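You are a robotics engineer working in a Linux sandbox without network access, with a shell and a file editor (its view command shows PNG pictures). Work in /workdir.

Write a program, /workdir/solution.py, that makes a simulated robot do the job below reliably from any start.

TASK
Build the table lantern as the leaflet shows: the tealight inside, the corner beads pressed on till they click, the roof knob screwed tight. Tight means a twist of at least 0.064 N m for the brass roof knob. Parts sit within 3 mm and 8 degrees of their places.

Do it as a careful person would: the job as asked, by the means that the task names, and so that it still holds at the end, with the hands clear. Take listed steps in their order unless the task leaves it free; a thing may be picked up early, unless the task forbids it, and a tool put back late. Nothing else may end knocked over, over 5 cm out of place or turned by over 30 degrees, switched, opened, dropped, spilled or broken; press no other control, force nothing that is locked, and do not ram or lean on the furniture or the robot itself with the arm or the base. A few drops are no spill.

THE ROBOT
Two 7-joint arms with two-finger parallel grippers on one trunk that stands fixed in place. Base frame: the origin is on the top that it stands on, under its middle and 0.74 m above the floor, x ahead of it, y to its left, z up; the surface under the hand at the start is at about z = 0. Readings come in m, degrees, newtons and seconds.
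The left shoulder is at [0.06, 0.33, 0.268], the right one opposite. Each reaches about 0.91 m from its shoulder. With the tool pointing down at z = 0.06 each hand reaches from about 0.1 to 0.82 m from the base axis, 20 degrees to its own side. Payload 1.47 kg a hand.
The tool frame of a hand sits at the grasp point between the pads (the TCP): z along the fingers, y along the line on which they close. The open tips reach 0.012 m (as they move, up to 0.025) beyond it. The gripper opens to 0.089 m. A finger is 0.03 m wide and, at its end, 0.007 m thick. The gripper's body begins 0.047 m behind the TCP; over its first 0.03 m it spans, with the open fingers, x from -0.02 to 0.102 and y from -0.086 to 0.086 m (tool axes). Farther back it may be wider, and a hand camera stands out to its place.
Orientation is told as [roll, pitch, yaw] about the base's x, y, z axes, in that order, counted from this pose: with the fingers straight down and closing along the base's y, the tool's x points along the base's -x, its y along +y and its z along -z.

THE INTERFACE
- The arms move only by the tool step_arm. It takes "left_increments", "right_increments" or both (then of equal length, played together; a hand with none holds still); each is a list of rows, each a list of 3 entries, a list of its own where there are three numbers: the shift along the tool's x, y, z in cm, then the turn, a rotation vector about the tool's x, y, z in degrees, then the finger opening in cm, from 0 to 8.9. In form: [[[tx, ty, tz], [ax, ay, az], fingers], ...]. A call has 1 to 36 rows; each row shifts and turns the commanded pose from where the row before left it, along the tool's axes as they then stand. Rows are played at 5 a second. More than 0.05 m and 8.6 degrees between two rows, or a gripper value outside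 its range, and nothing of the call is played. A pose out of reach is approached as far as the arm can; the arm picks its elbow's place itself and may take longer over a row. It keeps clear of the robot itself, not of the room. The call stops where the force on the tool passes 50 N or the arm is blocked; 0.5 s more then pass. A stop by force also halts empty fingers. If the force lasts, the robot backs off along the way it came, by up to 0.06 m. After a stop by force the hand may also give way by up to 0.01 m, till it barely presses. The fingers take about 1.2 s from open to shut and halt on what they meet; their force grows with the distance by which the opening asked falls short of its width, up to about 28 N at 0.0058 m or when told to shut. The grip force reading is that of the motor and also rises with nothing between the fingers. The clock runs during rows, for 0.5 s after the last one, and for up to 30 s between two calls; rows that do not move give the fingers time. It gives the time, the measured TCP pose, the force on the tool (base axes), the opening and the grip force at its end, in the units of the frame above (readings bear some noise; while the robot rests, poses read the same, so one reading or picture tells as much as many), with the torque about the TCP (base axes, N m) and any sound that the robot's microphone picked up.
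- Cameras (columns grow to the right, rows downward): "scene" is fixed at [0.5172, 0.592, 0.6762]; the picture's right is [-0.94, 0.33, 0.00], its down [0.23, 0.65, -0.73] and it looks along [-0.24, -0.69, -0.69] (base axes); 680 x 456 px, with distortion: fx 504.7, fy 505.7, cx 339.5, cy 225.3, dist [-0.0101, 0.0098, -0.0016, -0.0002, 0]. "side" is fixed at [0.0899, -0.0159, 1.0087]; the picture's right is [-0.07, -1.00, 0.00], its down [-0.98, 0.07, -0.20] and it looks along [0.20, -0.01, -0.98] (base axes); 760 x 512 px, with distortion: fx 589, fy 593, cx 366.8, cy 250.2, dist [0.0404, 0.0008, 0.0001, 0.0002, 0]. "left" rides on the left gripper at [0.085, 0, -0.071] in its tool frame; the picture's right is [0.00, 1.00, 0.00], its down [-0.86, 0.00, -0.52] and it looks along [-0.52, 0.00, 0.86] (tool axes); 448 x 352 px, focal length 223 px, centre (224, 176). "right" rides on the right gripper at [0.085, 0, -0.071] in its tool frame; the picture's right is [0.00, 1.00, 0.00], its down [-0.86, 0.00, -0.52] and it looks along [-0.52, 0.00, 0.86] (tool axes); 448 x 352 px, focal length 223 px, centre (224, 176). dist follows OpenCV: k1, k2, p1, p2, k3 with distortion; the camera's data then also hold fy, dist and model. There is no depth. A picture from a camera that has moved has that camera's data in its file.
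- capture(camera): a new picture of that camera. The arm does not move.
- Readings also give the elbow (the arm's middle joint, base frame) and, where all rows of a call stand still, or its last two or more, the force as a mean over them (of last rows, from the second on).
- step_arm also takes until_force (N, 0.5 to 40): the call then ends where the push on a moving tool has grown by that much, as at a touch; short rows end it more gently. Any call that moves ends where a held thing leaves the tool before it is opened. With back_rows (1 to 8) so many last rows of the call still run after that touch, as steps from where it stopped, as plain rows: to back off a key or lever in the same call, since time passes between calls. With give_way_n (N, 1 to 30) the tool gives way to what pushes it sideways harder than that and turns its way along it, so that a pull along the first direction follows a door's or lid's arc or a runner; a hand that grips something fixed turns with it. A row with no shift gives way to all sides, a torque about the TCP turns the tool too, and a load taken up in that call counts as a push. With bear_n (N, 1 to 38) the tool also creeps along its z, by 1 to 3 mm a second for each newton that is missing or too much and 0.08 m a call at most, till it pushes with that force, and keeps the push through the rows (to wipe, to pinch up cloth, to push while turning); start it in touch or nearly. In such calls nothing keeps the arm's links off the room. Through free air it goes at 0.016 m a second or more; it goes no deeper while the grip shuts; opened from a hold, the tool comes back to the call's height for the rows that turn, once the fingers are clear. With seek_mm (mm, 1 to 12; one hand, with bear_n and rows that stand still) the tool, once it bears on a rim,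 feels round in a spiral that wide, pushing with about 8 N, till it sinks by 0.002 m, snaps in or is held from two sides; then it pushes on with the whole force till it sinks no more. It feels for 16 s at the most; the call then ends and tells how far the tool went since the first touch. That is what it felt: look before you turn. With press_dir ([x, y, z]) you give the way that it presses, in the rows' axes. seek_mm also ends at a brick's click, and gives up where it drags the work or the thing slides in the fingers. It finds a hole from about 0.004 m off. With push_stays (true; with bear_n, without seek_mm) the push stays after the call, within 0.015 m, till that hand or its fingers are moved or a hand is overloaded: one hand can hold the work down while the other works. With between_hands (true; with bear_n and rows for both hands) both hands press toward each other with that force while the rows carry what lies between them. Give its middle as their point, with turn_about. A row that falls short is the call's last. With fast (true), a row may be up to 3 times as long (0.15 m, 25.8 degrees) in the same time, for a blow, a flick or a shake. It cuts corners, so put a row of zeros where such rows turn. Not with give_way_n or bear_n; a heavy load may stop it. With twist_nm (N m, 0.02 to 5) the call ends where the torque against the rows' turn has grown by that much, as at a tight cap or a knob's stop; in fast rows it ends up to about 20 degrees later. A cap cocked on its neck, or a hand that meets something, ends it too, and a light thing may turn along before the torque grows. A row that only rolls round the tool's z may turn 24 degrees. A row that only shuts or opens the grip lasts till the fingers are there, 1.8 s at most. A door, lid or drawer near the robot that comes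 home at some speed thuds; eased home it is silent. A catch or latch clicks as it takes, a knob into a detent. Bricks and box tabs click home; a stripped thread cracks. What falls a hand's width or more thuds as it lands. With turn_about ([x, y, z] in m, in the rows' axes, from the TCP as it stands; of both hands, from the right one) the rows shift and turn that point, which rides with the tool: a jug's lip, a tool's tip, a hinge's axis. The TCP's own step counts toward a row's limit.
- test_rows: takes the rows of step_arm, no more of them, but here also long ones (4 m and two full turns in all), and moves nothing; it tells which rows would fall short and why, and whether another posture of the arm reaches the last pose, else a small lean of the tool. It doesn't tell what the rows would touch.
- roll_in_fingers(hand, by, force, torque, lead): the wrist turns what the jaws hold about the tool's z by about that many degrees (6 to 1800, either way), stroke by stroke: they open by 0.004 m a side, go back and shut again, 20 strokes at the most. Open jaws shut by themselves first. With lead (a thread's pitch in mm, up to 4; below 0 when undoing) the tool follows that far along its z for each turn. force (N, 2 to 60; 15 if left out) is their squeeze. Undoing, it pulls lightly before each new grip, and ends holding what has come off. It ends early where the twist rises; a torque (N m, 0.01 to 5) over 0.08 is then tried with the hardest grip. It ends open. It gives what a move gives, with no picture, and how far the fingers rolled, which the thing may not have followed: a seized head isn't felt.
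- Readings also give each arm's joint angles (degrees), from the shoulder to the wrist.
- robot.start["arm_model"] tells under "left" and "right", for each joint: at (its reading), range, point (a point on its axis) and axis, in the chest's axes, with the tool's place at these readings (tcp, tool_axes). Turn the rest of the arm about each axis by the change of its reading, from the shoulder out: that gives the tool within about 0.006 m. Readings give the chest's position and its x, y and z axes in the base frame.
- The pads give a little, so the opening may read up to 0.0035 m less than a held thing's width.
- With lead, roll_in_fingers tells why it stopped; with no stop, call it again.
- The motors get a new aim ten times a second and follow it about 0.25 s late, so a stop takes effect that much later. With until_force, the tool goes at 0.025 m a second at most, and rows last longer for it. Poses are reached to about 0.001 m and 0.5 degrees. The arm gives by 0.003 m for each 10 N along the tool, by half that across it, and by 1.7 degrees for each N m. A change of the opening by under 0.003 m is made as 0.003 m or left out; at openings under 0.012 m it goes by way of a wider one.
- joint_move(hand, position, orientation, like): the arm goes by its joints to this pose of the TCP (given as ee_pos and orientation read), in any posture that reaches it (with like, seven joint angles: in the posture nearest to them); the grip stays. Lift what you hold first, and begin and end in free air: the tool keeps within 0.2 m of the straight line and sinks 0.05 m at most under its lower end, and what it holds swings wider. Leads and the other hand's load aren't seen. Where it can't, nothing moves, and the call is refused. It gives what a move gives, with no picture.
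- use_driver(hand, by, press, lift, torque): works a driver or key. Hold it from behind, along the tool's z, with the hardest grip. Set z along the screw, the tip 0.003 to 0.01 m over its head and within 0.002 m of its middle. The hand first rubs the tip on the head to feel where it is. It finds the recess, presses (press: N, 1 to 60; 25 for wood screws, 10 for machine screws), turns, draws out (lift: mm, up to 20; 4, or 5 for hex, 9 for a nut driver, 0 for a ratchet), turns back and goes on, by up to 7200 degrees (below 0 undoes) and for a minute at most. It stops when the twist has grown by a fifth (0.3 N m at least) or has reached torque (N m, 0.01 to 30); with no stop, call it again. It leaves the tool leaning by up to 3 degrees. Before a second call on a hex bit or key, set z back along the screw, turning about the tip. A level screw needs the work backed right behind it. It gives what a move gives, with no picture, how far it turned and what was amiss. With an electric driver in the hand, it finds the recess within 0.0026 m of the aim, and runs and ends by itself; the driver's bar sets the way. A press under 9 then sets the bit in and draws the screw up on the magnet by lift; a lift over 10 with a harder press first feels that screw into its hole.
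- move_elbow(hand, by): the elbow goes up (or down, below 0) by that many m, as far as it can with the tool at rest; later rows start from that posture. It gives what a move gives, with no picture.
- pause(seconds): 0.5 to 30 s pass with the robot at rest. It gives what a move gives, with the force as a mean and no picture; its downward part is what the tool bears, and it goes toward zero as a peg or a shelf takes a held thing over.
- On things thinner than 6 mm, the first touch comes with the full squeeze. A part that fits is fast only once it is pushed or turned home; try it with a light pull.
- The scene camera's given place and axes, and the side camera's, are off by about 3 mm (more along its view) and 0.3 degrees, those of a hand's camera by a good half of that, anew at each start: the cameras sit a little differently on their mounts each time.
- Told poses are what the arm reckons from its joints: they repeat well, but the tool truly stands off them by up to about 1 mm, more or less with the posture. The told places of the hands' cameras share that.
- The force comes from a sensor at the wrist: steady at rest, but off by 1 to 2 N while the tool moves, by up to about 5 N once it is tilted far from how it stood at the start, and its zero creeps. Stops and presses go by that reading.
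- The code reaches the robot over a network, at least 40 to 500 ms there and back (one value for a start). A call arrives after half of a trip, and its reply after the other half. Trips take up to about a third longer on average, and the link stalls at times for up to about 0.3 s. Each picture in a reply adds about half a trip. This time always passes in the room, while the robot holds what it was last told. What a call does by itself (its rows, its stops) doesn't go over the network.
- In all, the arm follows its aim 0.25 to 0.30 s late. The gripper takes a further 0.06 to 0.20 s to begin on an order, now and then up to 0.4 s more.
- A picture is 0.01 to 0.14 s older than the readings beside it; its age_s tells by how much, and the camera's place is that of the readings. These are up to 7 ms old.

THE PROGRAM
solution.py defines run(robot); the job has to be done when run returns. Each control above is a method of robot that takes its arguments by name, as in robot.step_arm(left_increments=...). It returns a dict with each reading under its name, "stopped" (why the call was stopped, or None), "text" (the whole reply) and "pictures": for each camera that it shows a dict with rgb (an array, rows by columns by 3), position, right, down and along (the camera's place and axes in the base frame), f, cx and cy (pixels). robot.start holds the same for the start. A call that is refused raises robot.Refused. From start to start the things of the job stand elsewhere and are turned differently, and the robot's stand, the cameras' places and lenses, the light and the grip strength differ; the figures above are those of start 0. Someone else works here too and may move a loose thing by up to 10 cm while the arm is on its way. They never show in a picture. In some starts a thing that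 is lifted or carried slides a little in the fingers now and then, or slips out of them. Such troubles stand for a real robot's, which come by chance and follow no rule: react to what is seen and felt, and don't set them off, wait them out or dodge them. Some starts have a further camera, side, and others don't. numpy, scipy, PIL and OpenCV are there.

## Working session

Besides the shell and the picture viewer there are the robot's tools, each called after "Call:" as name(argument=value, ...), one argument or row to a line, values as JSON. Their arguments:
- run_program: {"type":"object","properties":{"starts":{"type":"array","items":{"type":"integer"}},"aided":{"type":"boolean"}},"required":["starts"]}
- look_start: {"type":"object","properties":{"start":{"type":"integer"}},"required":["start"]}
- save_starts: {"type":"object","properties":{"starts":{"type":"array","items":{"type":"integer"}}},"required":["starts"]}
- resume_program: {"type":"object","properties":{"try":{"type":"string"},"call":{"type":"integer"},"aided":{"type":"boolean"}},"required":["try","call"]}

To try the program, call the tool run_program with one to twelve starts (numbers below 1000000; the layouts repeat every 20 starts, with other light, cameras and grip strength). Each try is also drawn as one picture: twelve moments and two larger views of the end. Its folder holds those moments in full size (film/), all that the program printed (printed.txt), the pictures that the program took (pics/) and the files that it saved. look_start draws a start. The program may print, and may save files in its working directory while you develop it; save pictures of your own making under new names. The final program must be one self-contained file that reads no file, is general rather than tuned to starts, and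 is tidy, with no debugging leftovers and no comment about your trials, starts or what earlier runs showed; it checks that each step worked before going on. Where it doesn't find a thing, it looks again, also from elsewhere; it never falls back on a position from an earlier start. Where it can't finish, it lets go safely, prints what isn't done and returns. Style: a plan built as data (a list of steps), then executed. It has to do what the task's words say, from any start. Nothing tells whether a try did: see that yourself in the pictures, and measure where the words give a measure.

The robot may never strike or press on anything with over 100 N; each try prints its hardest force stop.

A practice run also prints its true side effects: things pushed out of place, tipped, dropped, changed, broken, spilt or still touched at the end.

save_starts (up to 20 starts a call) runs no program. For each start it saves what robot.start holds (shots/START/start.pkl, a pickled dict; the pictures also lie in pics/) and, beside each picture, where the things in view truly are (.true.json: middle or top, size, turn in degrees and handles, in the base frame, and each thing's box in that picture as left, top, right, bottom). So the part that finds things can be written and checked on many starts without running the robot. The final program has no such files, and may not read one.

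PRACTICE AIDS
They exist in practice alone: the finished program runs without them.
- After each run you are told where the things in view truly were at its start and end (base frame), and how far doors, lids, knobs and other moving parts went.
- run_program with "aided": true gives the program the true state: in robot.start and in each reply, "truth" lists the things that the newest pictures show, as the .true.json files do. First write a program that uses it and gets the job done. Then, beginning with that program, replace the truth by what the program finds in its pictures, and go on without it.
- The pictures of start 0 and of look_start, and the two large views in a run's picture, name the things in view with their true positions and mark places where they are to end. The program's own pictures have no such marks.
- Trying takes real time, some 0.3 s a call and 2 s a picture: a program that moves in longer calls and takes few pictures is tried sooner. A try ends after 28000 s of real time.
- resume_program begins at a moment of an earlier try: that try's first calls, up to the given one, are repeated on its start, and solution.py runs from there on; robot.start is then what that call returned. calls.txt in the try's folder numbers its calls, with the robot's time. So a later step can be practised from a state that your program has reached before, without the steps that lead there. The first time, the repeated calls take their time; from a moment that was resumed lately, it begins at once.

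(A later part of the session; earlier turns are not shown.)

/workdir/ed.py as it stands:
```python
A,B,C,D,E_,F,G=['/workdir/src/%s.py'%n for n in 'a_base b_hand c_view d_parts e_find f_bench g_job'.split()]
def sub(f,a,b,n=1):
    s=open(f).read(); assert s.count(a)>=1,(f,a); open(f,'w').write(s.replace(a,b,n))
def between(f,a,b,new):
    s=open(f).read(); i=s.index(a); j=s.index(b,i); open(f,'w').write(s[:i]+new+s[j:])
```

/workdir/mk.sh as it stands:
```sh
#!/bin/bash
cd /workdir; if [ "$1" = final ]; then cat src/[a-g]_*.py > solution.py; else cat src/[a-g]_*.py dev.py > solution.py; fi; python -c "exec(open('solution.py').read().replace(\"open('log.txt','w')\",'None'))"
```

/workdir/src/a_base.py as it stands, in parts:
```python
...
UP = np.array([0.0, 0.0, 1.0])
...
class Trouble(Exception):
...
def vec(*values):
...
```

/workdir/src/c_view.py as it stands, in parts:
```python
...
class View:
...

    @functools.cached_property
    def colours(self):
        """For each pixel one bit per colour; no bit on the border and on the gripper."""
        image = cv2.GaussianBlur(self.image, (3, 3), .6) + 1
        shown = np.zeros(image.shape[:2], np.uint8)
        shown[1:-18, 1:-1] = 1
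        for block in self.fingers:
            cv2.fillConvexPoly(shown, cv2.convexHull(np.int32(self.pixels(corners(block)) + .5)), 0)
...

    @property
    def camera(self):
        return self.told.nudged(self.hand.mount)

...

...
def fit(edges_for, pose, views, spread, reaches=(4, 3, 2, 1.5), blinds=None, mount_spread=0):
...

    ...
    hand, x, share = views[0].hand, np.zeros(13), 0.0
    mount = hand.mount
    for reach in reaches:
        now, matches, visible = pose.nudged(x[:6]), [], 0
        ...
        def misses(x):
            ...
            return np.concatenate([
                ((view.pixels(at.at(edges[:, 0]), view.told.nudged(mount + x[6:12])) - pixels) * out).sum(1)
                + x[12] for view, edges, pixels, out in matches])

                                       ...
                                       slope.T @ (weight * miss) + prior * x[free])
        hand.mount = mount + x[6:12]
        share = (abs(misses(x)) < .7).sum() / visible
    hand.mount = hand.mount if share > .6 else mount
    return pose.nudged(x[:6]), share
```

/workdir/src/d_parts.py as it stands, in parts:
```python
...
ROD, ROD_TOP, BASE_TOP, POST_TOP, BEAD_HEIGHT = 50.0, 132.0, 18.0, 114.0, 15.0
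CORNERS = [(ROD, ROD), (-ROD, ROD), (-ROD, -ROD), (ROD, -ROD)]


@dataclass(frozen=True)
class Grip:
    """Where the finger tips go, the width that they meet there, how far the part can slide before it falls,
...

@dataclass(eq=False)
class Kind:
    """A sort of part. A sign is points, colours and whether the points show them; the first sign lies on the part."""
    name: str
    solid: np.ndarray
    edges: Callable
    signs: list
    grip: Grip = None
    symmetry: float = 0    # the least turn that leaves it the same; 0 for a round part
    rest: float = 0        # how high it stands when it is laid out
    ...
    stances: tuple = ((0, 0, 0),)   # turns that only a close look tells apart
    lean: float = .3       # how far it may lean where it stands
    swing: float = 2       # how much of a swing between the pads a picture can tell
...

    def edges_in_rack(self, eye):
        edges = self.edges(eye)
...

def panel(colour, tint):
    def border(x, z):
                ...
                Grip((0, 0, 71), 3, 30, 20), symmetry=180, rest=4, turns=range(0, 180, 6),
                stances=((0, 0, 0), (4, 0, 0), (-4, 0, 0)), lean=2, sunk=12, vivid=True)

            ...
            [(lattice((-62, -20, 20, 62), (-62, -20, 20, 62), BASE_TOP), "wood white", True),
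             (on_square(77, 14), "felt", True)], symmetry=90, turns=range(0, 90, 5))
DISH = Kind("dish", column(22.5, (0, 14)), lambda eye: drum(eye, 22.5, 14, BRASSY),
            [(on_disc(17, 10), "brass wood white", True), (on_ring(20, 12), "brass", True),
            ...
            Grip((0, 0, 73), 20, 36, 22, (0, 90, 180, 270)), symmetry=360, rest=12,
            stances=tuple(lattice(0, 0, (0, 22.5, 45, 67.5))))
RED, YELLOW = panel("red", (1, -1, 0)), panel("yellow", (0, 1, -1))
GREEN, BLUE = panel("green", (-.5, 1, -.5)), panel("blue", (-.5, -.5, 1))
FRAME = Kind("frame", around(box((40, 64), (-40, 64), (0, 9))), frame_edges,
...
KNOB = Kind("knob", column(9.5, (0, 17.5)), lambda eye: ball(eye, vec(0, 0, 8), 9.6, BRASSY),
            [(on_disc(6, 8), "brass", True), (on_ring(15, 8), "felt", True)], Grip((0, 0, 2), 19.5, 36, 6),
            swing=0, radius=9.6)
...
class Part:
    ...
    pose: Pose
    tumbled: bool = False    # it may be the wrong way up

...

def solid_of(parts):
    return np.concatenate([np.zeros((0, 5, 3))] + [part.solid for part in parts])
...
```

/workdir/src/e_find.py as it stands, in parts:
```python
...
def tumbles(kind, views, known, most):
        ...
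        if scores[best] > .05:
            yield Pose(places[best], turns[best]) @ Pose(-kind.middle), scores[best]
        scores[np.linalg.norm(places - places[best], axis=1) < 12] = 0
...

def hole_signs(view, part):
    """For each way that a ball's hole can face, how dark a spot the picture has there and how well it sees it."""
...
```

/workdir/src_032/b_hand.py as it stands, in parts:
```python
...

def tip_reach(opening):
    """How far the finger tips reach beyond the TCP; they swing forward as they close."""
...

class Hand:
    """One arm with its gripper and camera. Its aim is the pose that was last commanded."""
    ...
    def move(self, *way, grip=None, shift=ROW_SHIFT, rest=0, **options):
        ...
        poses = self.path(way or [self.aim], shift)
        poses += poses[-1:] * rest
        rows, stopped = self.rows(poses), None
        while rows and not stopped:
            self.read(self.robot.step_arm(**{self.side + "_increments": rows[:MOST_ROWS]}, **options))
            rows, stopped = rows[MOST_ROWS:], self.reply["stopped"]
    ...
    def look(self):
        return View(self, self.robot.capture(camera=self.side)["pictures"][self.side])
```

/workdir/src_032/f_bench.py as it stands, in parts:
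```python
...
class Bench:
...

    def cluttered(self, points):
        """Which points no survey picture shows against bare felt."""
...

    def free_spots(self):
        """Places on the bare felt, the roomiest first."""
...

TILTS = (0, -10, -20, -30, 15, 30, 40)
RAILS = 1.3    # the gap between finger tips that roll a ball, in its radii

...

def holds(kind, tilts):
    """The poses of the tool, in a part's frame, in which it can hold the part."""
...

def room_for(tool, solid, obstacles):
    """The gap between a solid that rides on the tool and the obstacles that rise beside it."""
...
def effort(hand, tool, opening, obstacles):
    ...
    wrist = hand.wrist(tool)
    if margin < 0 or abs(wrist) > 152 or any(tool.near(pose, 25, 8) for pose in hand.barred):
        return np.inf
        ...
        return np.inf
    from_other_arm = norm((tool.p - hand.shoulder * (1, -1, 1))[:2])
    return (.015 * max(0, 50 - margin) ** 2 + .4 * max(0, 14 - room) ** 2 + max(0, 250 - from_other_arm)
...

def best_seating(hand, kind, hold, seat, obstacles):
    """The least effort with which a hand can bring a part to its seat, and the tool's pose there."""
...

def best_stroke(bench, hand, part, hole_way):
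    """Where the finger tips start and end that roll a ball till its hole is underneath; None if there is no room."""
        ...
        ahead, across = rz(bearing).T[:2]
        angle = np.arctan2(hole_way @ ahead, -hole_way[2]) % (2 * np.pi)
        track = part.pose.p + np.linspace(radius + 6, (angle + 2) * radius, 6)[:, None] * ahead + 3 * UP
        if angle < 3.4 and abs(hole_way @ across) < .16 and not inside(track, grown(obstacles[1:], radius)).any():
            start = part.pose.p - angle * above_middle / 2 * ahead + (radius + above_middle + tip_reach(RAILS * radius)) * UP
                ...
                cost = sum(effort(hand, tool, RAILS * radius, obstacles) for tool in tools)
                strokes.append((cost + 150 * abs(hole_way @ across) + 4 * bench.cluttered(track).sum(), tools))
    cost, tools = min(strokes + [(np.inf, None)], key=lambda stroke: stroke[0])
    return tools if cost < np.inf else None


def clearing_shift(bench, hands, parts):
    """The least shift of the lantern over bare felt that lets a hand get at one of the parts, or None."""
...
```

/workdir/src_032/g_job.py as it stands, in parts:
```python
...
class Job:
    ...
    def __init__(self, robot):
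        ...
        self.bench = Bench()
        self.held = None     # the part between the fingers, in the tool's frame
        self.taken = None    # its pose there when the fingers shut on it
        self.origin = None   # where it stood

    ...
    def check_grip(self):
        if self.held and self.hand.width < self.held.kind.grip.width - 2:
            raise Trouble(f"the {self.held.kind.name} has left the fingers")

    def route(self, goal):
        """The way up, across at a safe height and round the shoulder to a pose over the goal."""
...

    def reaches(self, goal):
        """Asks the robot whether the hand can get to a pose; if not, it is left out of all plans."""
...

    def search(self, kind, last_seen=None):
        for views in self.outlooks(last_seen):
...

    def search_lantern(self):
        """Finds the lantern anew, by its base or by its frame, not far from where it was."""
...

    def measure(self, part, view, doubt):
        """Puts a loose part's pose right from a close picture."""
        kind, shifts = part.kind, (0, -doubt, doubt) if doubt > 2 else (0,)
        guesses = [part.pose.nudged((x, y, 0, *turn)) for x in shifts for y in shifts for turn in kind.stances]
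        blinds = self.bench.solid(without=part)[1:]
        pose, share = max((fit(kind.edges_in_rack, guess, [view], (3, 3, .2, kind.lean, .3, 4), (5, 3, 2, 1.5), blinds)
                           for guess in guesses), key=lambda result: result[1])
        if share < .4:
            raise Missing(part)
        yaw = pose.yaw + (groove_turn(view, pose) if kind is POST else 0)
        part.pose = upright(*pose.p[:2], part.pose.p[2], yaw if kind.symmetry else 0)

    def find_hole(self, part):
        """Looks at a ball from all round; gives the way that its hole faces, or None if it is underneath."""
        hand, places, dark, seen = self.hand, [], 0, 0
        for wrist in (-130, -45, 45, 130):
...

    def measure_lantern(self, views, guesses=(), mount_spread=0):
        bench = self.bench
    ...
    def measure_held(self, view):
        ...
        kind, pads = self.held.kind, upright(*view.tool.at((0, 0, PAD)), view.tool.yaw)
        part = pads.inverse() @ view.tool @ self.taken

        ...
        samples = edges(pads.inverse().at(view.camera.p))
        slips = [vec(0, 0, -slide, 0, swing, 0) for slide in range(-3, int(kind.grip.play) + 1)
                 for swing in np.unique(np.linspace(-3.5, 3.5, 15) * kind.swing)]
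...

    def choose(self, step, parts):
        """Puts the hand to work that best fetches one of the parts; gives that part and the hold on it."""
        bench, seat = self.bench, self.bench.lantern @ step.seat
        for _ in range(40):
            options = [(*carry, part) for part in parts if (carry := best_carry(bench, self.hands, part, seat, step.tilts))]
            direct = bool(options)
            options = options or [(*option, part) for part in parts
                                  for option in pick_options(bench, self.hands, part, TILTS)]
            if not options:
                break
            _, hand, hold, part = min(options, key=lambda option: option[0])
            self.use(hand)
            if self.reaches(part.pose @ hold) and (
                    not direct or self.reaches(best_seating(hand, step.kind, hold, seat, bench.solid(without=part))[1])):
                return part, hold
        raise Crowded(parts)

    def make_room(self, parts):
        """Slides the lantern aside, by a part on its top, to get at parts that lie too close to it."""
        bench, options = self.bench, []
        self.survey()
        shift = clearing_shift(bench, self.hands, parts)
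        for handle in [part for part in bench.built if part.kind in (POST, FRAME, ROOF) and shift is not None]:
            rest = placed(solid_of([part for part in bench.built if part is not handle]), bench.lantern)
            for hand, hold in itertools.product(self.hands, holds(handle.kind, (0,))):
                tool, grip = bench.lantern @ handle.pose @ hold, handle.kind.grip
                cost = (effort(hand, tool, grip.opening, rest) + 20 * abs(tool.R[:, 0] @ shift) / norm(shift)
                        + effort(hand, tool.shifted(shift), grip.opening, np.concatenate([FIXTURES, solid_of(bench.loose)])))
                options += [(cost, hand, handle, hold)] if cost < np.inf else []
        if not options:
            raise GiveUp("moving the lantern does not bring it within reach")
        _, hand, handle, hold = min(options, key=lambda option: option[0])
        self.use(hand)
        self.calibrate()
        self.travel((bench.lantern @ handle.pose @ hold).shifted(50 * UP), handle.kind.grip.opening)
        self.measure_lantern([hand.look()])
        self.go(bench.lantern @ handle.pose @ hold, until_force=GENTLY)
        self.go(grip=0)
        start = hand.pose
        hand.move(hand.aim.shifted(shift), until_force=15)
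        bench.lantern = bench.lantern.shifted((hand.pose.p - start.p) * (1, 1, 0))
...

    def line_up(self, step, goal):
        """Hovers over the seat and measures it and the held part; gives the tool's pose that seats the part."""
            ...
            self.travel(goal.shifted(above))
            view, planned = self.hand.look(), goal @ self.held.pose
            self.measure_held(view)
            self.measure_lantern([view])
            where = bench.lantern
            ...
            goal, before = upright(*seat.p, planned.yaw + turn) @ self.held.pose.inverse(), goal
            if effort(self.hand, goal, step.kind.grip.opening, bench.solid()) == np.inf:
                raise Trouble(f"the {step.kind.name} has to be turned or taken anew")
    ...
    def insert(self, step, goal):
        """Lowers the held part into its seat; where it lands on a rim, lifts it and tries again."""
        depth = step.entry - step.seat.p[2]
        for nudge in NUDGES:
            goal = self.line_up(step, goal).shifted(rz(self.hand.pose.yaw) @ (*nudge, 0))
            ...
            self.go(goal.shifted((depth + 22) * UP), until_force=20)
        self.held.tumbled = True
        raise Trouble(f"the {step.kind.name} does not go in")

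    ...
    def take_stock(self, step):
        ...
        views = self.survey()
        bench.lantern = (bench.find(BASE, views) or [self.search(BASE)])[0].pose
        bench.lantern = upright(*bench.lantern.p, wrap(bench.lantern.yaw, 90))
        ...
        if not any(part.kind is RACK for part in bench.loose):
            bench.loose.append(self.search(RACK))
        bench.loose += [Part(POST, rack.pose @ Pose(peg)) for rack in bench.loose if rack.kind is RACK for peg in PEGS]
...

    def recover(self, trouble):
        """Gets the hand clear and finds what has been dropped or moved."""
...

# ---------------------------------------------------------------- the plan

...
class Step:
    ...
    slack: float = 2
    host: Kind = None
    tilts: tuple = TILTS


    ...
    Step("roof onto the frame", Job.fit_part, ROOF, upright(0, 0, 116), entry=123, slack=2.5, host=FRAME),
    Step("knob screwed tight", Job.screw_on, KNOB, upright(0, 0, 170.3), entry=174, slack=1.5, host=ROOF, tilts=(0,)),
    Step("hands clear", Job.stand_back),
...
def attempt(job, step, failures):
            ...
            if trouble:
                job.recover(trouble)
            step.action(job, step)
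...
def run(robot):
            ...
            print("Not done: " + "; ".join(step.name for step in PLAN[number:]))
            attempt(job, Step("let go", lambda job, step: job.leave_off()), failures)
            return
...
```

```bash
cd /workdir && cat > ed1.py <<'E'
from ed import *
# ---- hand
sub(B,"""def tip_reach(opening):""",'''def tilt_of(tool):
    return 180 - tool.lean


def tip_reach(opening):''')
sub(B,"""        poses += poses[-1:] * rest
""","""        poses += poses[-1:] * rest
        if "until_force" in options:    # a tilted tool feels its own weight as it moves
            options["until_force"] += tilt_of(self.aim) / 6
""")
sub(B,"""        return View(self, self.robot.capture(camera=self.side)["pictures"][self.side])""",
"""        self.read(self.robot.capture(camera=self.side))
        return View(self, self.reply["pictures"][self.side])""")
# ---- fit with views of both hands
sub(C,"""    mount = hand.mount
    for reach""","""    mounts = {view.hand: view.hand.mount for view in views}
    for reach""")
sub(C,"""                ((view.pixels(at.at(edges[:, 0]), view.told.nudged(mount + x[6:12])) - pixels) * out).sum(1)
                + x[12] for view""","""                ((view.pixels(at.at(edges[:, 0]), view.told.nudged(mounts[view.hand] + x[6:12])) - pixels) * out).sum(1)
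                + x[12] for view""")
sub(C,"hand.mount = mount + x[6:12]","hand.mount = mounts[hand] + x[6:12]")
sub(C,"hand.mount if share > .6 else mount","hand.mount if share > .6 else mounts[hand]")
# ---- parts
between(D,"@dataclass(frozen=True)\nclass Grip","@dataclass(eq=False)\nclass Kind",'''TILTS, STEEP = (0, -10, -20, -30, 15, 30, 40), (-45, 45, -60, 60)


@dataclass(frozen=True)
class Grip:
    """A way to hold a sort of part."""
    tips: tuple            # where the finger tips go
    width: float           # what they meet there
    opening: float
    play: float            # how far the part can slide before it falls
    turns: tuple = (0,)    # the turns of the tool that will do
    tilts: tuple = TILTS   # the tilts with which the part can go straight to its seat
    short: float = 0       # how far above its seat it is let go


''')
sub(D,"""    lean: float = .3 ""","""    alike: tuple = ((0, 0, 0),)     # turns about its middle that keep its rough shape
    motif: tuple = None    # a point of its motif that is plain when the part is upside down
    lean: float = .3 """)
sub(D,"""    def edges_in_rack(self, eye):""",'''    def turned(self, pose, turn):
        """A pose turned about the part's middle."""
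        return pose @ Pose(self.middle, rot(turn)) @ Pose(-self.middle)

    def edges_in_rack(self, eye):''')
sub(D,"def panel(colour, tint):","def panel(colour, tint, motif):")
sub(D,"stances=((0, 0, 0), (4, 0, 0), (-4, 0, 0)), lean=2, sunk=12, vivid=True)","stances=((0, 0, 0), (4, 0, 0), (-4, 0, 0)), alike=((0, 0, 0), (0, 90, 0)), motif=motif,\n                lean=2, sunk=12, vivid=True)")
sub(D,"""RED, YELLOW = panel("red", (1, -1, 0)), panel("yellow", (0, 1, -1))
GREEN, BLUE = panel("green", (-.5, 1, -.5)), panel("blue", (-.5, -.5, 1))""",
"""RED, YELLOW = panel("red", (1, -1, 0), (18, 0, 63)), panel("yellow", (0, 1, -1), (0, 0, 72))
GREEN, BLUE = panel("green", (-.5, 1, -.5), (0, 0, 73)), panel("blue", (-.5, -.5, 1), (15, 0, 34))
BY_THE_EDGES = Grip((0, 0, 60), 87, OPEN, 3, (90,), STEEP, short=62)""")
sub(D,"            stances=tuple(lattice(0, 0, (0, 22.5, 45, 67.5))))","            stances=SPINS, alike=SPINS)")
sub(D,"CORNERS = [(ROD, ROD), (-ROD, ROD), (-ROD, -ROD), (ROD, -ROD)]\n\n\n","CORNERS = [(ROD, ROD), (-ROD, ROD), (-ROD, -ROD), (ROD, -ROD)]\nSPINS = tuple(lattice(0, 0, (0, 22.5, 45, 67.5)))\n")
sub(D,"""(on_square(77, 14), "felt", True)], symmetry=90""","""(on_square(77, 14), "felt", True)],
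            Grip((ROD, ROD, 72), 4, 30, 0, (0, 45, 90, 135, 180, 225, 270, 315)), symmetry=90""")
sub(D,"Grip((0, 0, 2), 19.5, 36, 6),","Grip((0, 0, 2), 19.5, 36, 6, tilts=(0,)),")
between(D,"    tumbled: bool = False","    @property\n    def solid",'''    hole: np.ndarray = None    # the way that a ball's hole faces, unless it is underneath

    @property
    def grip(self):
        """The grip for the part as it lies. A fallen post or ball has to be stood up before it can be fitted."""
        kind = self.kind
        if kind.motif and self.pose.lean > 15:
            flat = abs(self.pose.R[2, 1]) > .8
            return BY_THE_EDGES if flat else replace(kind.grip, tilts=TILTS + STEEP, short=BY_THE_EDGES.short)
        return replace(kind.grip, tilts=()) if self.hole is not None or self.pose.lean > 50 else kind.grip

''')
sub(D,"""def solid_of(parts):""",'''@dataclass(eq=False)
class Load(Part):
    """A part between the fingers; its pose is in the tool's frame."""
    grip: Grip = None
    taken: Pose = None    # its pose when the fingers shut on it
    origin: Part = None   # as it stood before


def solid_of(parts):''')
# ---- find
between(E_,"def hole_signs(view, part):","\0",'') if 0 else None
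s=open(E_).read();s=s[:s.index("def hole_signs(view, part):")]+'''def hole_way(views, part):
    """The way in which a ball's dark hole faces, or None if no picture shows it."""
    flat = part.kind.radius - 1.5
    middle, dark, seen = part.pose.at(part.kind.middle), 0, 0
    for view in views:
        light = view.samples(middle + np.vstack([on_ring(.8, flat, 4), on_ring(4, flat, 8)]) @ HOLE_AXES.swapaxes(1, 2))
        light = light.sum(2) + 30
        weight = np.clip(3 * HOLE_AXES[:, :, 2] @ (view.camera.p - middle) / norm(view.camera.p - middle) - .9, 0, 1)
        dark, seen = dark + weight * (1 - light[:, :4].mean(1) / np.sort(light[:, 4:])[:, 1]), seen + weight
    score = dark / np.maximum(seen, 1)
    return HOLE_AXES[np.argmax(score), :, 2] if np.max(score) > .2 else None


def as_it_lies(kind, pose, views):
    """The part that fills a shape, with what the pictures tell about which way up it is."""
    if kind.radius:
        part = Part(kind, Pose(pose.at(kind.middle) - kind.middle))
        return replace(part, hole=hole_way(views, part))
    if kind.motif:
        spots = [[kind.motif, vec(*kind.motif) * (-1, 1, 1)]]
        pose = max((pose, kind.turned(pose, (0, 180, 0))),
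                   key=lambda pose: sum(view.samples(pose.at(spots)).min(2).sum() for view in views))
    return Part(kind, pose if pose.lean > 2 else upright(*pose.p, pose.yaw))
'''
open(E_,'w').write(s)
sub(E_,"yield Pose(places[best], turns[best]) @ Pose(-kind.middle), scores[best]","yield Pose(places[best], turns[best]) @ Pose(-kind.middle)")
# ---- bench
sub(F,"""    def cluttered(self, points):""",'''    def locate(self, kind, views, guesses, enough):
        """The likeliest part of a kind that may lie anywhere and any way round, or None."""
        known, best = self.solid()[1:], None
        guesses = [*guesses, *(part.pose for part in self.find(kind, views, enough=.2)),
                   *tumbles(kind, views, grown(known, 2), 5)]
        for guess, turn in itertools.product(guesses, kind.alike):
            guess = kind.turned(kind.turned(guess, turn), (180 * (guess.lean > 90), 0, 0))
            seeing = [view for view in views if view.sees(guess.at(kind.body[::3]), grown(known, -2)).mean() > .5]
            if len(seeing) > len(views) // 4:
                pose, share = fit(kind.edges_anywhere, guess, seeing, (4, 4, 4, *[5 * (not kind.radius)] * 3),
                                  (6, 4, 3, 2, 1.5), grown(known, -.6))
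                if share > enough and inside(pose.at(kind.body), grown(self.solid(), -2)).mean() < .1:
                    best, enough = as_it_lies(kind, pose, seeing), share
        return best

    def cluttered(self, points):''')
sub(F,"""    def free_spots(self):""",'''    def clutter(self, tool, opening, below):
        """How many corners of the gripper, of those below a height, are not over bare felt."""
        points = tool.at(hull(opening))
        return self.cluttered(points[points[:, 2] < below]).sum()

    def free_spots(self):''')
sub(B,"""class Hand:""",'''@functools.cache
def hull(opening):
    """Points just outside the gripper's corners."""
    return np.concatenate([corners(block) for block in grown(gripper(opening), 4)])


class Hand:''')
sub(F,"TILTS = (0, -10, -20, -30, 15, 30, 40)\n","")
between(F,"def holds(kind, tilts):","def room_for",'''def holds(part, tilts):
    """The poses of the tool, in a part's frame, in which it can hold the part without reaching under it."""
    kind, grip = part.kind, part.grip
    down = -np.sign(part.pose.R[2]) * (np.arange(3) == np.argmax(abs(part.pose.R[2])))
    ends = np.concatenate([corners(block) for block in fingers(grip.width)])
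    for tilt, twin, turn in itertools.product(tilts, twins(kind, Pose()), grip.turns):
        aside = -8 * np.sign(tilt)
        rise = (16 - abs(aside)) * np.sin(np.radians(abs(tilt)))
        lean = Pose(R=rot((0, tilt, 0))) @ Pose((-aside, 0, -tip_reach(grip.width)))
        hold = twin @ tool_down(*grip.tips, turn).shifted(rise * UP) @ lean
        yield hold.shifted(down * min(0, 1 + max(kind.body @ down) - max(hold.at(ends) @ down)))


def way_out(tool):
    """The steepest way along the pads, in which the fingers go to a part and draw it out."""
    way = UP - tool.R[2, 1] * tool.R[:, 1]
    return way / norm(way)


''')
between(F,"    if margin < 0 or abs(wrist)","    from_other_arm","""    if margin < 0 or abs(wrist) > 152 or tilt_of(tool) > 63 or any(tool.near(pose, 25, 8) for pose in hand.barred):
        return np.inf
    room = room_for(tool, gripper(opening), np.concatenate([obstacles, SHOULDERS]))
    if room < 2.5 or heights(placed(gripper(opening)[len(fingers(opening)):], tool))[0].min() < 14:
        return np.inf
""")
between(F,"def best_seating(","def best_stroke",'''def best_seating(hand, kind, grip, hold, seat, obstacles):
    """The least effort with which a hand can bring a part to its seat, and the tool's pose there."""
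    tools = [twin @ hold for twin in twins(kind, seat.shifted(grip.short * UP))]
    return min(((effort(hand, tool, grip.opening, obstacles), tool) for tool in tools), key=lambda option: option[0])


def pick_options(bench, hands, part, tilts=TILTS + STEEP[:2]):
    """Effort, hand and hold for each way to pick a part up, the easiest first."""
    obstacles, opening, options = bench.solid(without=part), part.grip.opening, []
    for (rank, hand), hold in itertools.product(enumerate(hands), holds(part, tilts)):
        tool = part.pose @ hold
        cost = effort(hand, tool, opening, obstacles)
        if cost < np.inf:
            options.append((cost + .5 * bench.clutter(tool, opening, 200) + 1.5 * tilt_of(tool) + 12 * rank, hand, hold))
    return sorted(options, key=lambda option: option[0])


def best_carry(bench, hands, part, seat):
    """Effort, hand and hold with which a part best goes straight to its seat, or None."""
    obstacles, least, best = bench.solid(without=part), np.inf, None
    for cost, hand, hold in pick_options(bench, hands, part, part.grip.tilts)[:40]:
        if cost < least:
            cost += best_seating(hand, part.kind, part.grip, hold, seat, obstacles)[0]
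            if cost < least:
                least, best = cost, (cost, hand, hold)
    return best


def pick_effort(bench, hands, part):
    return min((option[0] for option in pick_options(bench, hands, part)), default=np.inf)


def seat_effort(bench, hands, kind, seat, without):
    """The least effort with which any hand in any hold can bring a part to a seat in the lantern."""
    part, obstacles = Part(kind, bench.lantern @ seat), bench.solid(without)
    return min(effort(hand, part.pose @ hold, kind.grip.opening, obstacles)
               for hold in holds(part, kind.grip.tilts) for hand in hands)


''')
sub(F,"def best_stroke(bench, hand, part, hole_way):","def best_stroke(bench, hand, part):")
sub(F,"np.arctan2(hole_way @ ahead, -hole_way[2])","np.arctan2(part.hole @ ahead, -part.hole[2])")
sub(F,"abs(hole_way @ across) < .16","abs(part.hole @ across) < .16")
sub(F,"150 * abs(hole_way @ across)","150 * abs(part.hole @ across)")
sub(F,"    return tools if cost < np.inf else None\n","    return tools if cost < np.inf and part.pose.p[2] < 5 else None\n")
s=open(F).read();s=s[:s.index("def clearing_shift(")]+'''def clearing_shift(bench, hands, parts, seat):
    """The shift of the lantern over bare felt after which one of the parts best gets to a seat, or None."""
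    trial, options = copy.copy(bench), [(np.inf, None)]
    others, stand = grown(np.concatenate([FIXTURES[1:], solid_of(bench.loose)]), 3), bench.solid()[1:]
    for distance, bearing in itertools.product((30, 60, 100), range(0, 360, 30)):
        shift = rz(bearing) @ (distance, 0, 0)
        swept = np.vstack([bench.lantern.at(on_square(72, 3, 8)) + share * shift for share in (.3, .6, 1)])
        if not inside(swept, others).any() and bench.cluttered(swept[~inside(swept, grown(stand, 25))]).sum() < 3:
            trial.lantern = bench.lantern.shifted(shift)
            cramped = sum(max(0, 270 - norm((trial.lantern.p - hand.shoulder)[:2])) for hand in hands)
            options.append((min(pick_effort(trial, hands, part) for part in parts) + cramped + .4 * distance
                            + seat_effort(trial, hands, parts[0].kind, seat, parts[0]), shift))
    return min(options, key=lambda option: option[0])[1]
'''
open(F,'w').write(s)
# ---- job
between(G,"        self.held = None     # the part","    @property","        self.held = None\n\n")
sub(G,"self.hand.width < self.held.kind.grip.width - 2:\n            raise","self.hand.width < self.held.grip.width - 2:\n            raise")
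between(G,"    def route(self, goal):","    def reaches(self, goal):",'''    def aloft(self, pose):
        """A pose raised to the height of travel; a load goes no higher than it needs to clear the lantern."""
        height = TRAVEL
        if self.held:
            hanging = pose.p[2] - heights(placed(self.held.solid, pose))[0].min()
            height = heights(solid_of(self.bench.built))[1].max() + 22 + max(hanging, tip_reach(0))
        return pose.at_height(max(pose.p[2], height))

    def route(self, goal):
        """The way up, across and round the shoulder to a pose over the goal; a load goes round the open lantern."""
        hand, obstacles, lantern = self.hand, self.bench.solid(), self.bench.lantern
        load = np.concatenate([gripper(hand.grip), solid_of([self.held] if self.held else [])])
        start, end = self.aloft(hand.aim), self.aloft(goal)
        a, b = (hand.polar(pose, hand.wrist(pose)) for pose in (start, end))
        bearing, height = np.clip((a[1] + b[1]) / 2, -50, 50), max(a[2], b[2])
        middle = [hand.from_polar(min((a[0] + b[0]) / 2, 380), bearing, height, c[3] + bearing - c[1], *c[4:])
                  for c in (a, (a + b) / 2, b)]
        ways = [[start, end]] * int(abs(a[1] - b[1]) < 40) + [[start, middle[1], end], [start, middle[0], middle[2], end]]
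        if self.held:
            sides = [hand.from_polar(norm(out[:2]), heading(out), height, b[3] + heading(out) - b[1], *b[4:])
                     for out in lantern.at(on_ring(140, 0, 8)) - hand.shoulder]
            sides = [side for side in sides if effort(hand, side, hand.grip, obstacles) < 15]
            ways += [[*way[:-1], side, end] for way in ways[:2] for side in sides]

        def merit(way):
            poses = [pose for pose in hand.path(way, 24) if pose.p[2] >= min(start.p[2], end.p[2]) - 1]
            over = sum(max(0, 110 - norm((pose.p - lantern.p)[:2])) for pose in poses) if self.held else 0
            return min([20] + [room_for(pose, load, obstacles) for pose in poses]) - over / 40 - len(poses) / 20

        return max(ways, key=merit)

''')
between(G,"    def search(self, kind, last_seen=None):","    def search_lantern",'''    def look_round(self, part):
        """Close pictures of a part from all sides, by the hand that has most of them in reach."""
        bench, middle = self.bench, part.pose.at(part.kind.middle)
        obstacles, top = np.concatenate([bench.solid(), part.solid]), heights(part.solid)[1].max()
        offsets = ((60, 75), (60, 120), (0, 120), (-60, 120), (0, 200))[not part.kind.radius:]

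        def places(hand):
            for wrist in (-130, -45, 45, 130):
                over = tool_down(*middle[:2], top, heading(middle - hand.shoulder) + hand.sign * (wrist + 180))
                poses = [over.nudged((back, 0, -height, 0, 0, 0)) for back, height in offsets]
                yield [pose for pose in poses
                       if effort(hand, pose, OPEN, obstacles) < 60 and not bench.clutter(pose, OPEN, 115)]

        self.use(max(self.hands, key=lambda hand: sum(min(len(poses), 2) for poses in places(hand))))
        self.calibrate()
        for poses in places(self.hand):
            if pose := next(filter(self.reaches, poses), None):
                self.travel(pose, OPEN)
                yield self.hand.look()

    def search_stock(self, kind):
        """Looks from other places for a thing that the first survey has missed."""
        for views in self.outlooks():
            for part in self.bench.find(kind, views):
                return part
        raise GiveUp(f"the {kind.name} is nowhere to be seen")

    def search(self, step, last_seen):
        """Finds a step's part wherever it has got to, and makes sure of it from close by."""
        bench, kind = self.bench, step.kind
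        for views in self.outlooks(last_seen):
            seat = bench.lantern @ step.seat
            if part := bench.locate(kind, views, [seat], enough=.35):
                close = list(self.look_round(part))
                if part := bench.locate(kind, close if len(close) > 1 else views, [part.pose], enough=.5):
                    return part
        raise GiveUp(f"the {kind.name} is nowhere to be seen")

''')
between(G,"    def measure(self, part, view, doubt):","    def measure_lantern",'''    def measure(self, part, view, doubt):
        """Puts a loose part's pose right from a close picture."""
        kind, askew, blinds = part.kind, part.pose.lean > 0, grown(self.bench.solid(without=part)[1:], -.6)
        edges = kind.edges_in_rack if abs(part.pose.p[2] - kind.rest) < 3 else kind.edges_anywhere
        shifts, turns = (0, -doubt, doubt) if doubt and not askew else (0,), kind.stances[:1 if askew else None]
        spread = (1, 1, 1, .5, .5, .5) if askew else (3, 3, .2, kind.lean, .3, 4)
        pose, share = max((fit(edges, part.pose.nudged((x, y, 0, *turn)), [view], spread, (5, 3, 2, 1.5), blinds)
                           for x in shifts for y in shifts for turn in turns), key=lambda result: result[1])
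        if share < .4:
            raise Missing(part)
        if kind is POST and part.grip.tilts:
            pose = pose @ upright(0, 0, 0, groove_turn(view, pose))
        part.pose = pose if askew else upright(*pose.p[:2], part.pose.p[2], pose.yaw if kind.symmetry else 0)

''')
sub(G,"part = pads.inverse() @ view.tool @ self.taken","part = pads.inverse() @ view.tool @ self.held.taken")
sub(G,"int(kind.grip.play) + 1","int(self.held.grip.play) + 1")
between(G,"    def choose(self, step, parts):","    def line_up(self",'''    def choose(self, step, parts):
        """Puts the hand to work that best fetches one of the parts, a fallen one first; gives it and the hold on it."""
        bench, hands, seat = self.bench, self.hands, self.bench.lantern @ step.seat
        for _ in range(40):
            options = []
            for part in parts:
                if part.kind is POST and part.pose.lean > 60:
                    part.pose = min(part.pose, POST.turned(part.pose, (180, 0, 0)), key=lambda pose: pick_effort(
                        replace_part(bench, part, None), hands, Part(POST, pose)))
                if carry := best_carry(bench, hands, part, seat):
                    options.append((part.pose.lean == 0, False, *carry, part))
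                elif not part.kind.motif and seat_effort(bench, hands, part.kind, step.seat, part) < np.inf:
                    options += [(part.pose.lean == 0, True, *pick, part) for pick in pick_options(bench, hands, part)[:1]]
            if not options:
                break
            _, relay, _, hand, hold, part = min(options, key=lambda option: option[:3])
            self.use(hand)
            goal = best_seating(hand, part.kind, part.grip, hold, seat, bench.solid(without=part))[1]
            if self.reaches(part.pose @ hold) and (relay or self.reaches(goal)):
                return part, hold
        raise Crowded(parts)

    def make_room(self, step, parts):
        """Slides the lantern aside, by a rod or a part on its top, till a part and its seat are within reach."""
        bench, options = self.bench, []
        self.survey()
        shift = clearing_shift(bench, self.hands, parts, step.seat)
        others = np.concatenate([FIXTURES, solid_of(bench.loose)])
        for handle in [part for part in bench.built if part.kind in (BASE, POST, FRAME, ROOF) and shift is not None]:
            for hand, hold in itertools.product(self.hands, holds(handle, (0,))):
                tool, opening = bench.lantern @ handle.pose @ hold, handle.grip.opening
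                cost = (effort(hand, tool, opening, bench.solid()) + effort(hand, tool.shifted(shift), opening, others)
                        + 20 * abs(tool.R[:, 0] @ shift) / norm(shift))
                options += [(cost, hand, opening, handle.pose @ hold)] if cost < np.inf else []
        if not options:
            raise GiveUp("moving the lantern does not bring it within reach")
        _, hand, opening, hold = min(options, key=lambda option: option[0])
        self.use(hand)
        self.calibrate()
        self.travel((bench.lantern @ hold).shifted(70 * UP), opening)
        self.measure_lantern([hand.look()])
        self.go(bench.lantern @ hold, until_force=GENTLY)
        self.go(grip=0)
        start = hand.pose
        hand.move(hand.aim.shifted(shift), until_force=15)
        bench.lantern = bench.lantern.shifted((hand.pose.p - start.p) * (1, 1, 0))
        self.go(grip=opening)
        self.go(hand.aim.shifted(70 * UP), until_force=GUARD)
        self.measure_lantern([hand.look()])

    def retrieve(self, step, last_seen=None):
        """Finds a step's part anew. A ball whose hole shows is rolled under the finger tips, as between two rails."""
        part = self.search(step, last_seen)
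        for _ in range(5):
            if part.hole is None or not (stroke := best_stroke(self.bench, self.hand, part)):
                break
            hand, (start, end) = self.hand, stroke
            self.travel(start.shifted(15 * UP), RAILS * part.kind.radius)
            hand.move(start.shifted(-4 * UP), until_force=GENTLY, shift=4.5)
            start = hand.pose.shifted(-1.3 * UP)
            hand.move(start, end.at_height(start.p[2]), until_force=15, shift=4)
            self.go(hand.aim.shifted(30 * UP))
            part = self.search(step, (start.p + end.p) / 2)
        self.bench.loose.append(part)

    def take(self, step):
        """Picks up a part for the step."""
        bench, kind = self.bench, step.kind
        if not any(part.kind is kind for part in bench.loose):
            self.retrieve(step)
        parts = [part for part in bench.loose if part.kind is kind]
        for _ in range(4):
            part, hold = self.choose(step, parts)
            self.calibrate()
            parts, planned = [part], part.pose @ hold
            self.travel(planned.shifted(HOVER * way_out(planned)), part.grip.opening)
            self.measure(part, self.hand.look(), doubt=4)
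            if planned.near(part.pose @ hold, 12, 8):
                break
        hand, grip, out = self.hand, part.grip, way_out(part.pose @ hold)
        self.travel((part.pose @ hold).shifted(HOVER * out))
        self.go((part.pose @ hold).shifted(8 * (grip is BY_THE_EDGES) * out), until_force=GENTLY)
        self.measure(part, hand.look(), doubt=0)
        hold = max(holds(part, TILTS + STEEP), key=lambda hold: np.sum(hand.pose.R * (part.pose @ hold).R)
                   - norm(hand.pose.p - (part.pose @ hold).p) / 1000)
        if grip is BY_THE_EDGES:
            hand.move((part.pose @ hold).shifted(6 * out), (part.pose @ hold).shifted(-3 * out), until_force=1, shift=2)
        elif not hand.pose.near(part.pose @ hold, 1.3, .8):
            self.go(part.pose @ hold, until_force=GENTLY)
        self.go(grip=0)
        if abs(hand.width - grip.width) > 2:
            raise Missing(part)
        miss = hand.pose.inverse() @ part.pose @ hold
        taken = Pose(miss.p * (1, 0, 1), rot(turn_of(miss.R) * (0, 1, 0))) @ hold.inverse()
        self.held = Load(kind, taken, grip=grip, taken=taken, origin=part)
        bench.loose.remove(part)
        self.go(hand.aim.shifted(25 * out), until_force=20)
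        self.go(self.aloft(hand.aim))

    def let_go(self):
        self.go(grip=self.held.grip.opening)
        self.held = None
        self.go(self.hand.aim.shifted(45 * UP), until_force=GUARD)

    def lower(self, goal, force=GENTLY):
        """Lowers the held part till it touches; gives how far it then is above where the goal puts it."""
        self.hand.move(goal.shifted(-12 * UP), until_force=force, shift=4.5)
        self.check_grip()
        return self.hand.pose.p[2] - goal.p[2]

    def seating(self, step):
        """The tool's pose that brings the held part to its seat, or None."""
        bench, held = self.bench, self.held
        cost, goal = best_seating(self.hand, held.kind, held.grip, held.pose.inverse(), bench.lantern @ step.seat, bench.solid())
        return goal if cost < np.inf and any(tilt_of(goal) < abs(tilt) + 8 for tilt in held.grip.tilts) else None

    def set_down(self, spot):
        """Puts the held part down at a pose."""
        self.travel((spot @ self.held.pose.inverse()).shifted(30 * UP))
        self.measure_held(self.hand.look())
        goal = spot @ self.held.pose.inverse()
        self.travel(goal.shifted(15 * UP))
        self.lower(goal)
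        self.bench.loose.append(Part(self.held.kind, spot))
        self.let_go()

    def put_aside(self, step):
        """Stands the held part where it can be taken up again for its step; a panel goes back where it was."""
        bench, held, options = self.bench, self.held, []
        if held.kind.motif:
            return self.set_down(held.origin.pose)
        radius = np.linalg.norm(held.kind.body[:, :2], axis=1).max()
        for spot, room in bench.free_spots()[:150:3]:
            cost, there = min(((effort(self.hand, there @ held.pose.inverse(), held.grip.opening, bench.solid()), there)
                               for there in twins(BEAD, Pose(spot))), key=lambda option: option[0])
            if room > radius + 12 and cost < 30 and len(options) < 5 and self.reaches(there @ held.pose.inverse()):
                carry = best_carry(bench, self.hands, Part(held.kind, there), bench.lantern @ step.seat)
                options.append((cost + (carry[0] if carry else 500), there))
        if not options:
            raise GiveUp(f"there is no room to put the {held.kind.name} down")
        self.set_down(min(options, key=lambda option: option[0])[1])
        if held.kind.radius and not held.grip.tilts:
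            self.retrieve(step, bench.loose.pop().pose.p)

    def fetch(self, step):
        """Gets the step's part into a hand that can fit it, by way of the table if need be."""
        for _ in range(4):
            if not self.held:
                self.take(step)
            while goal := self.seating(step):
                if self.reaches(goal):
                    return goal
            self.put_aside(step)
        raise Trouble(f"found no grip on the {step.kind.name} that gets it to its place")

''')
sub(G,"""            view, planned = self.hand.look(), goal @ self.held.pose
""","""            view, planned = self.hand.look(), goal @ self.held.pose
            self.check_grip()
""")
sub(G,"effort(self.hand, goal, step.kind.grip.opening, bench.solid())","effort(self.hand, goal, self.held.grip.opening, bench.solid())")
sub(G,"""        depth = step.entry - step.seat.p[2]
""","""        step = replace(step, seat=step.seat.shifted(self.held.grip.short * UP))
        depth = step.entry - step.seat.p[2]
""")
sub(G,"        self.held.tumbled = True\n","        self.held.grip = replace(self.held.grip, tilts=())\n")
sub(G,"[self.search(BASE)]","[self.search_stock(BASE)]")
sub(G,"self.search(RACK)","self.search_stock(RACK)")
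between(G,"    def recover(self, trouble):","# ---------------------------------------------------------------- the plan",'''    def recover(self, step, trouble):
        """Gets the hand clear and finds what has been dropped or moved."""
        hand, bench = self.hand, self.bench
        lost = trouble.part if isinstance(trouble, Missing) else None
        if self.held and hand.width < self.held.grip.width - 2:
            lost, self.held = Part(self.held.kind, hand.pose @ self.held.pose), None
        if not self.held:
            hand.move(grip=min(hand.width + 14, OPEN))
        self.rise()
        if lost and lost.kind is BASE:
            self.search_lantern()
        elif lost:
            bench.loose = [part for part in bench.loose if part is not lost]
            self.retrieve(step, lost.pose.p)
        elif isinstance(trouble, Crowded):
            self.make_room(step, trouble.parts)

    def leave_off(self, step):
        """Puts back what the hand holds and draws the hand away."""
        if self.held and self.hand.width > self.held.grip.width - 2:
            self.set_down(self.held.origin.pose)
        self.held = None
        self.hand.move(grip=min(self.hand.width + 14, OPEN))
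        self.rise()
        self.park()


''')
sub(G,"    host: Kind = None\n    tilts: tuple = TILTS\n","    host: Kind = None\n")
sub(G,"host=ROOF, tilts=(0,))","host=ROOF)")
sub(G,"job.recover(trouble)","job.recover(step, trouble)")
sub(G,'Step("let go", lambda job, step: job.leave_off())','Step("let go", Job.leave_off)')
sub(G,"""                    part.pose = min(part.pose, POST.turned(part.pose, (180, 0, 0)), key=lambda pose: pick_effort(
                        replace_part(bench, part, None), hands, Part(POST, pose)))
""","""                    part.pose = handier_end(bench, hands, part)
""")
sub(F,"def seat_effort(",'''def handier_end(bench, hands, post):
    """The pose of a lying post in which the end that is easier to get at counts as its top."""
    others = copy.copy(bench)
    others.loose = [part for part in bench.loose if part is not post]
    return min(post.pose, POST.turned(post.pose, (180, 0, 0)), key=lambda pose: pick_effort(others, hands, Part(POST, pose)))


def seat_effort(''')
E
python ed1.py && grep -n "tumbled\|\.taken\|self.origin\|step.tilts\|kind.grip" src/*.py | cut -c1-170; ./mk.sh final
```

```text
src/d_parts.py:192:            return BY_THE_EDGES if flat else replace(kind.grip, tilts=TILTS + STEEP, short=BY_THE_EDGES.short)
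src/d_parts.py:193:        return replace(kind.grip, tilts=()) if self.hole is not None or self.pose.lean > 50 else kind.grip
src/e_find.py:64:    width = max(kind.grip.width, 2 * np.median(kind.solid[0, 4])) * view.focal / view.camera.p[2]
src/f_bench.py:171:    return min(effort(hand, part.pose @ hold, kind.grip.opening, obstacles)
src/f_bench.py:172:               for hold in holds(part, kind.grip.tilts) for hand in hands)
src/g_job.py:212:        part = pads.inverse() @ view.tool @ self.held.taken
```

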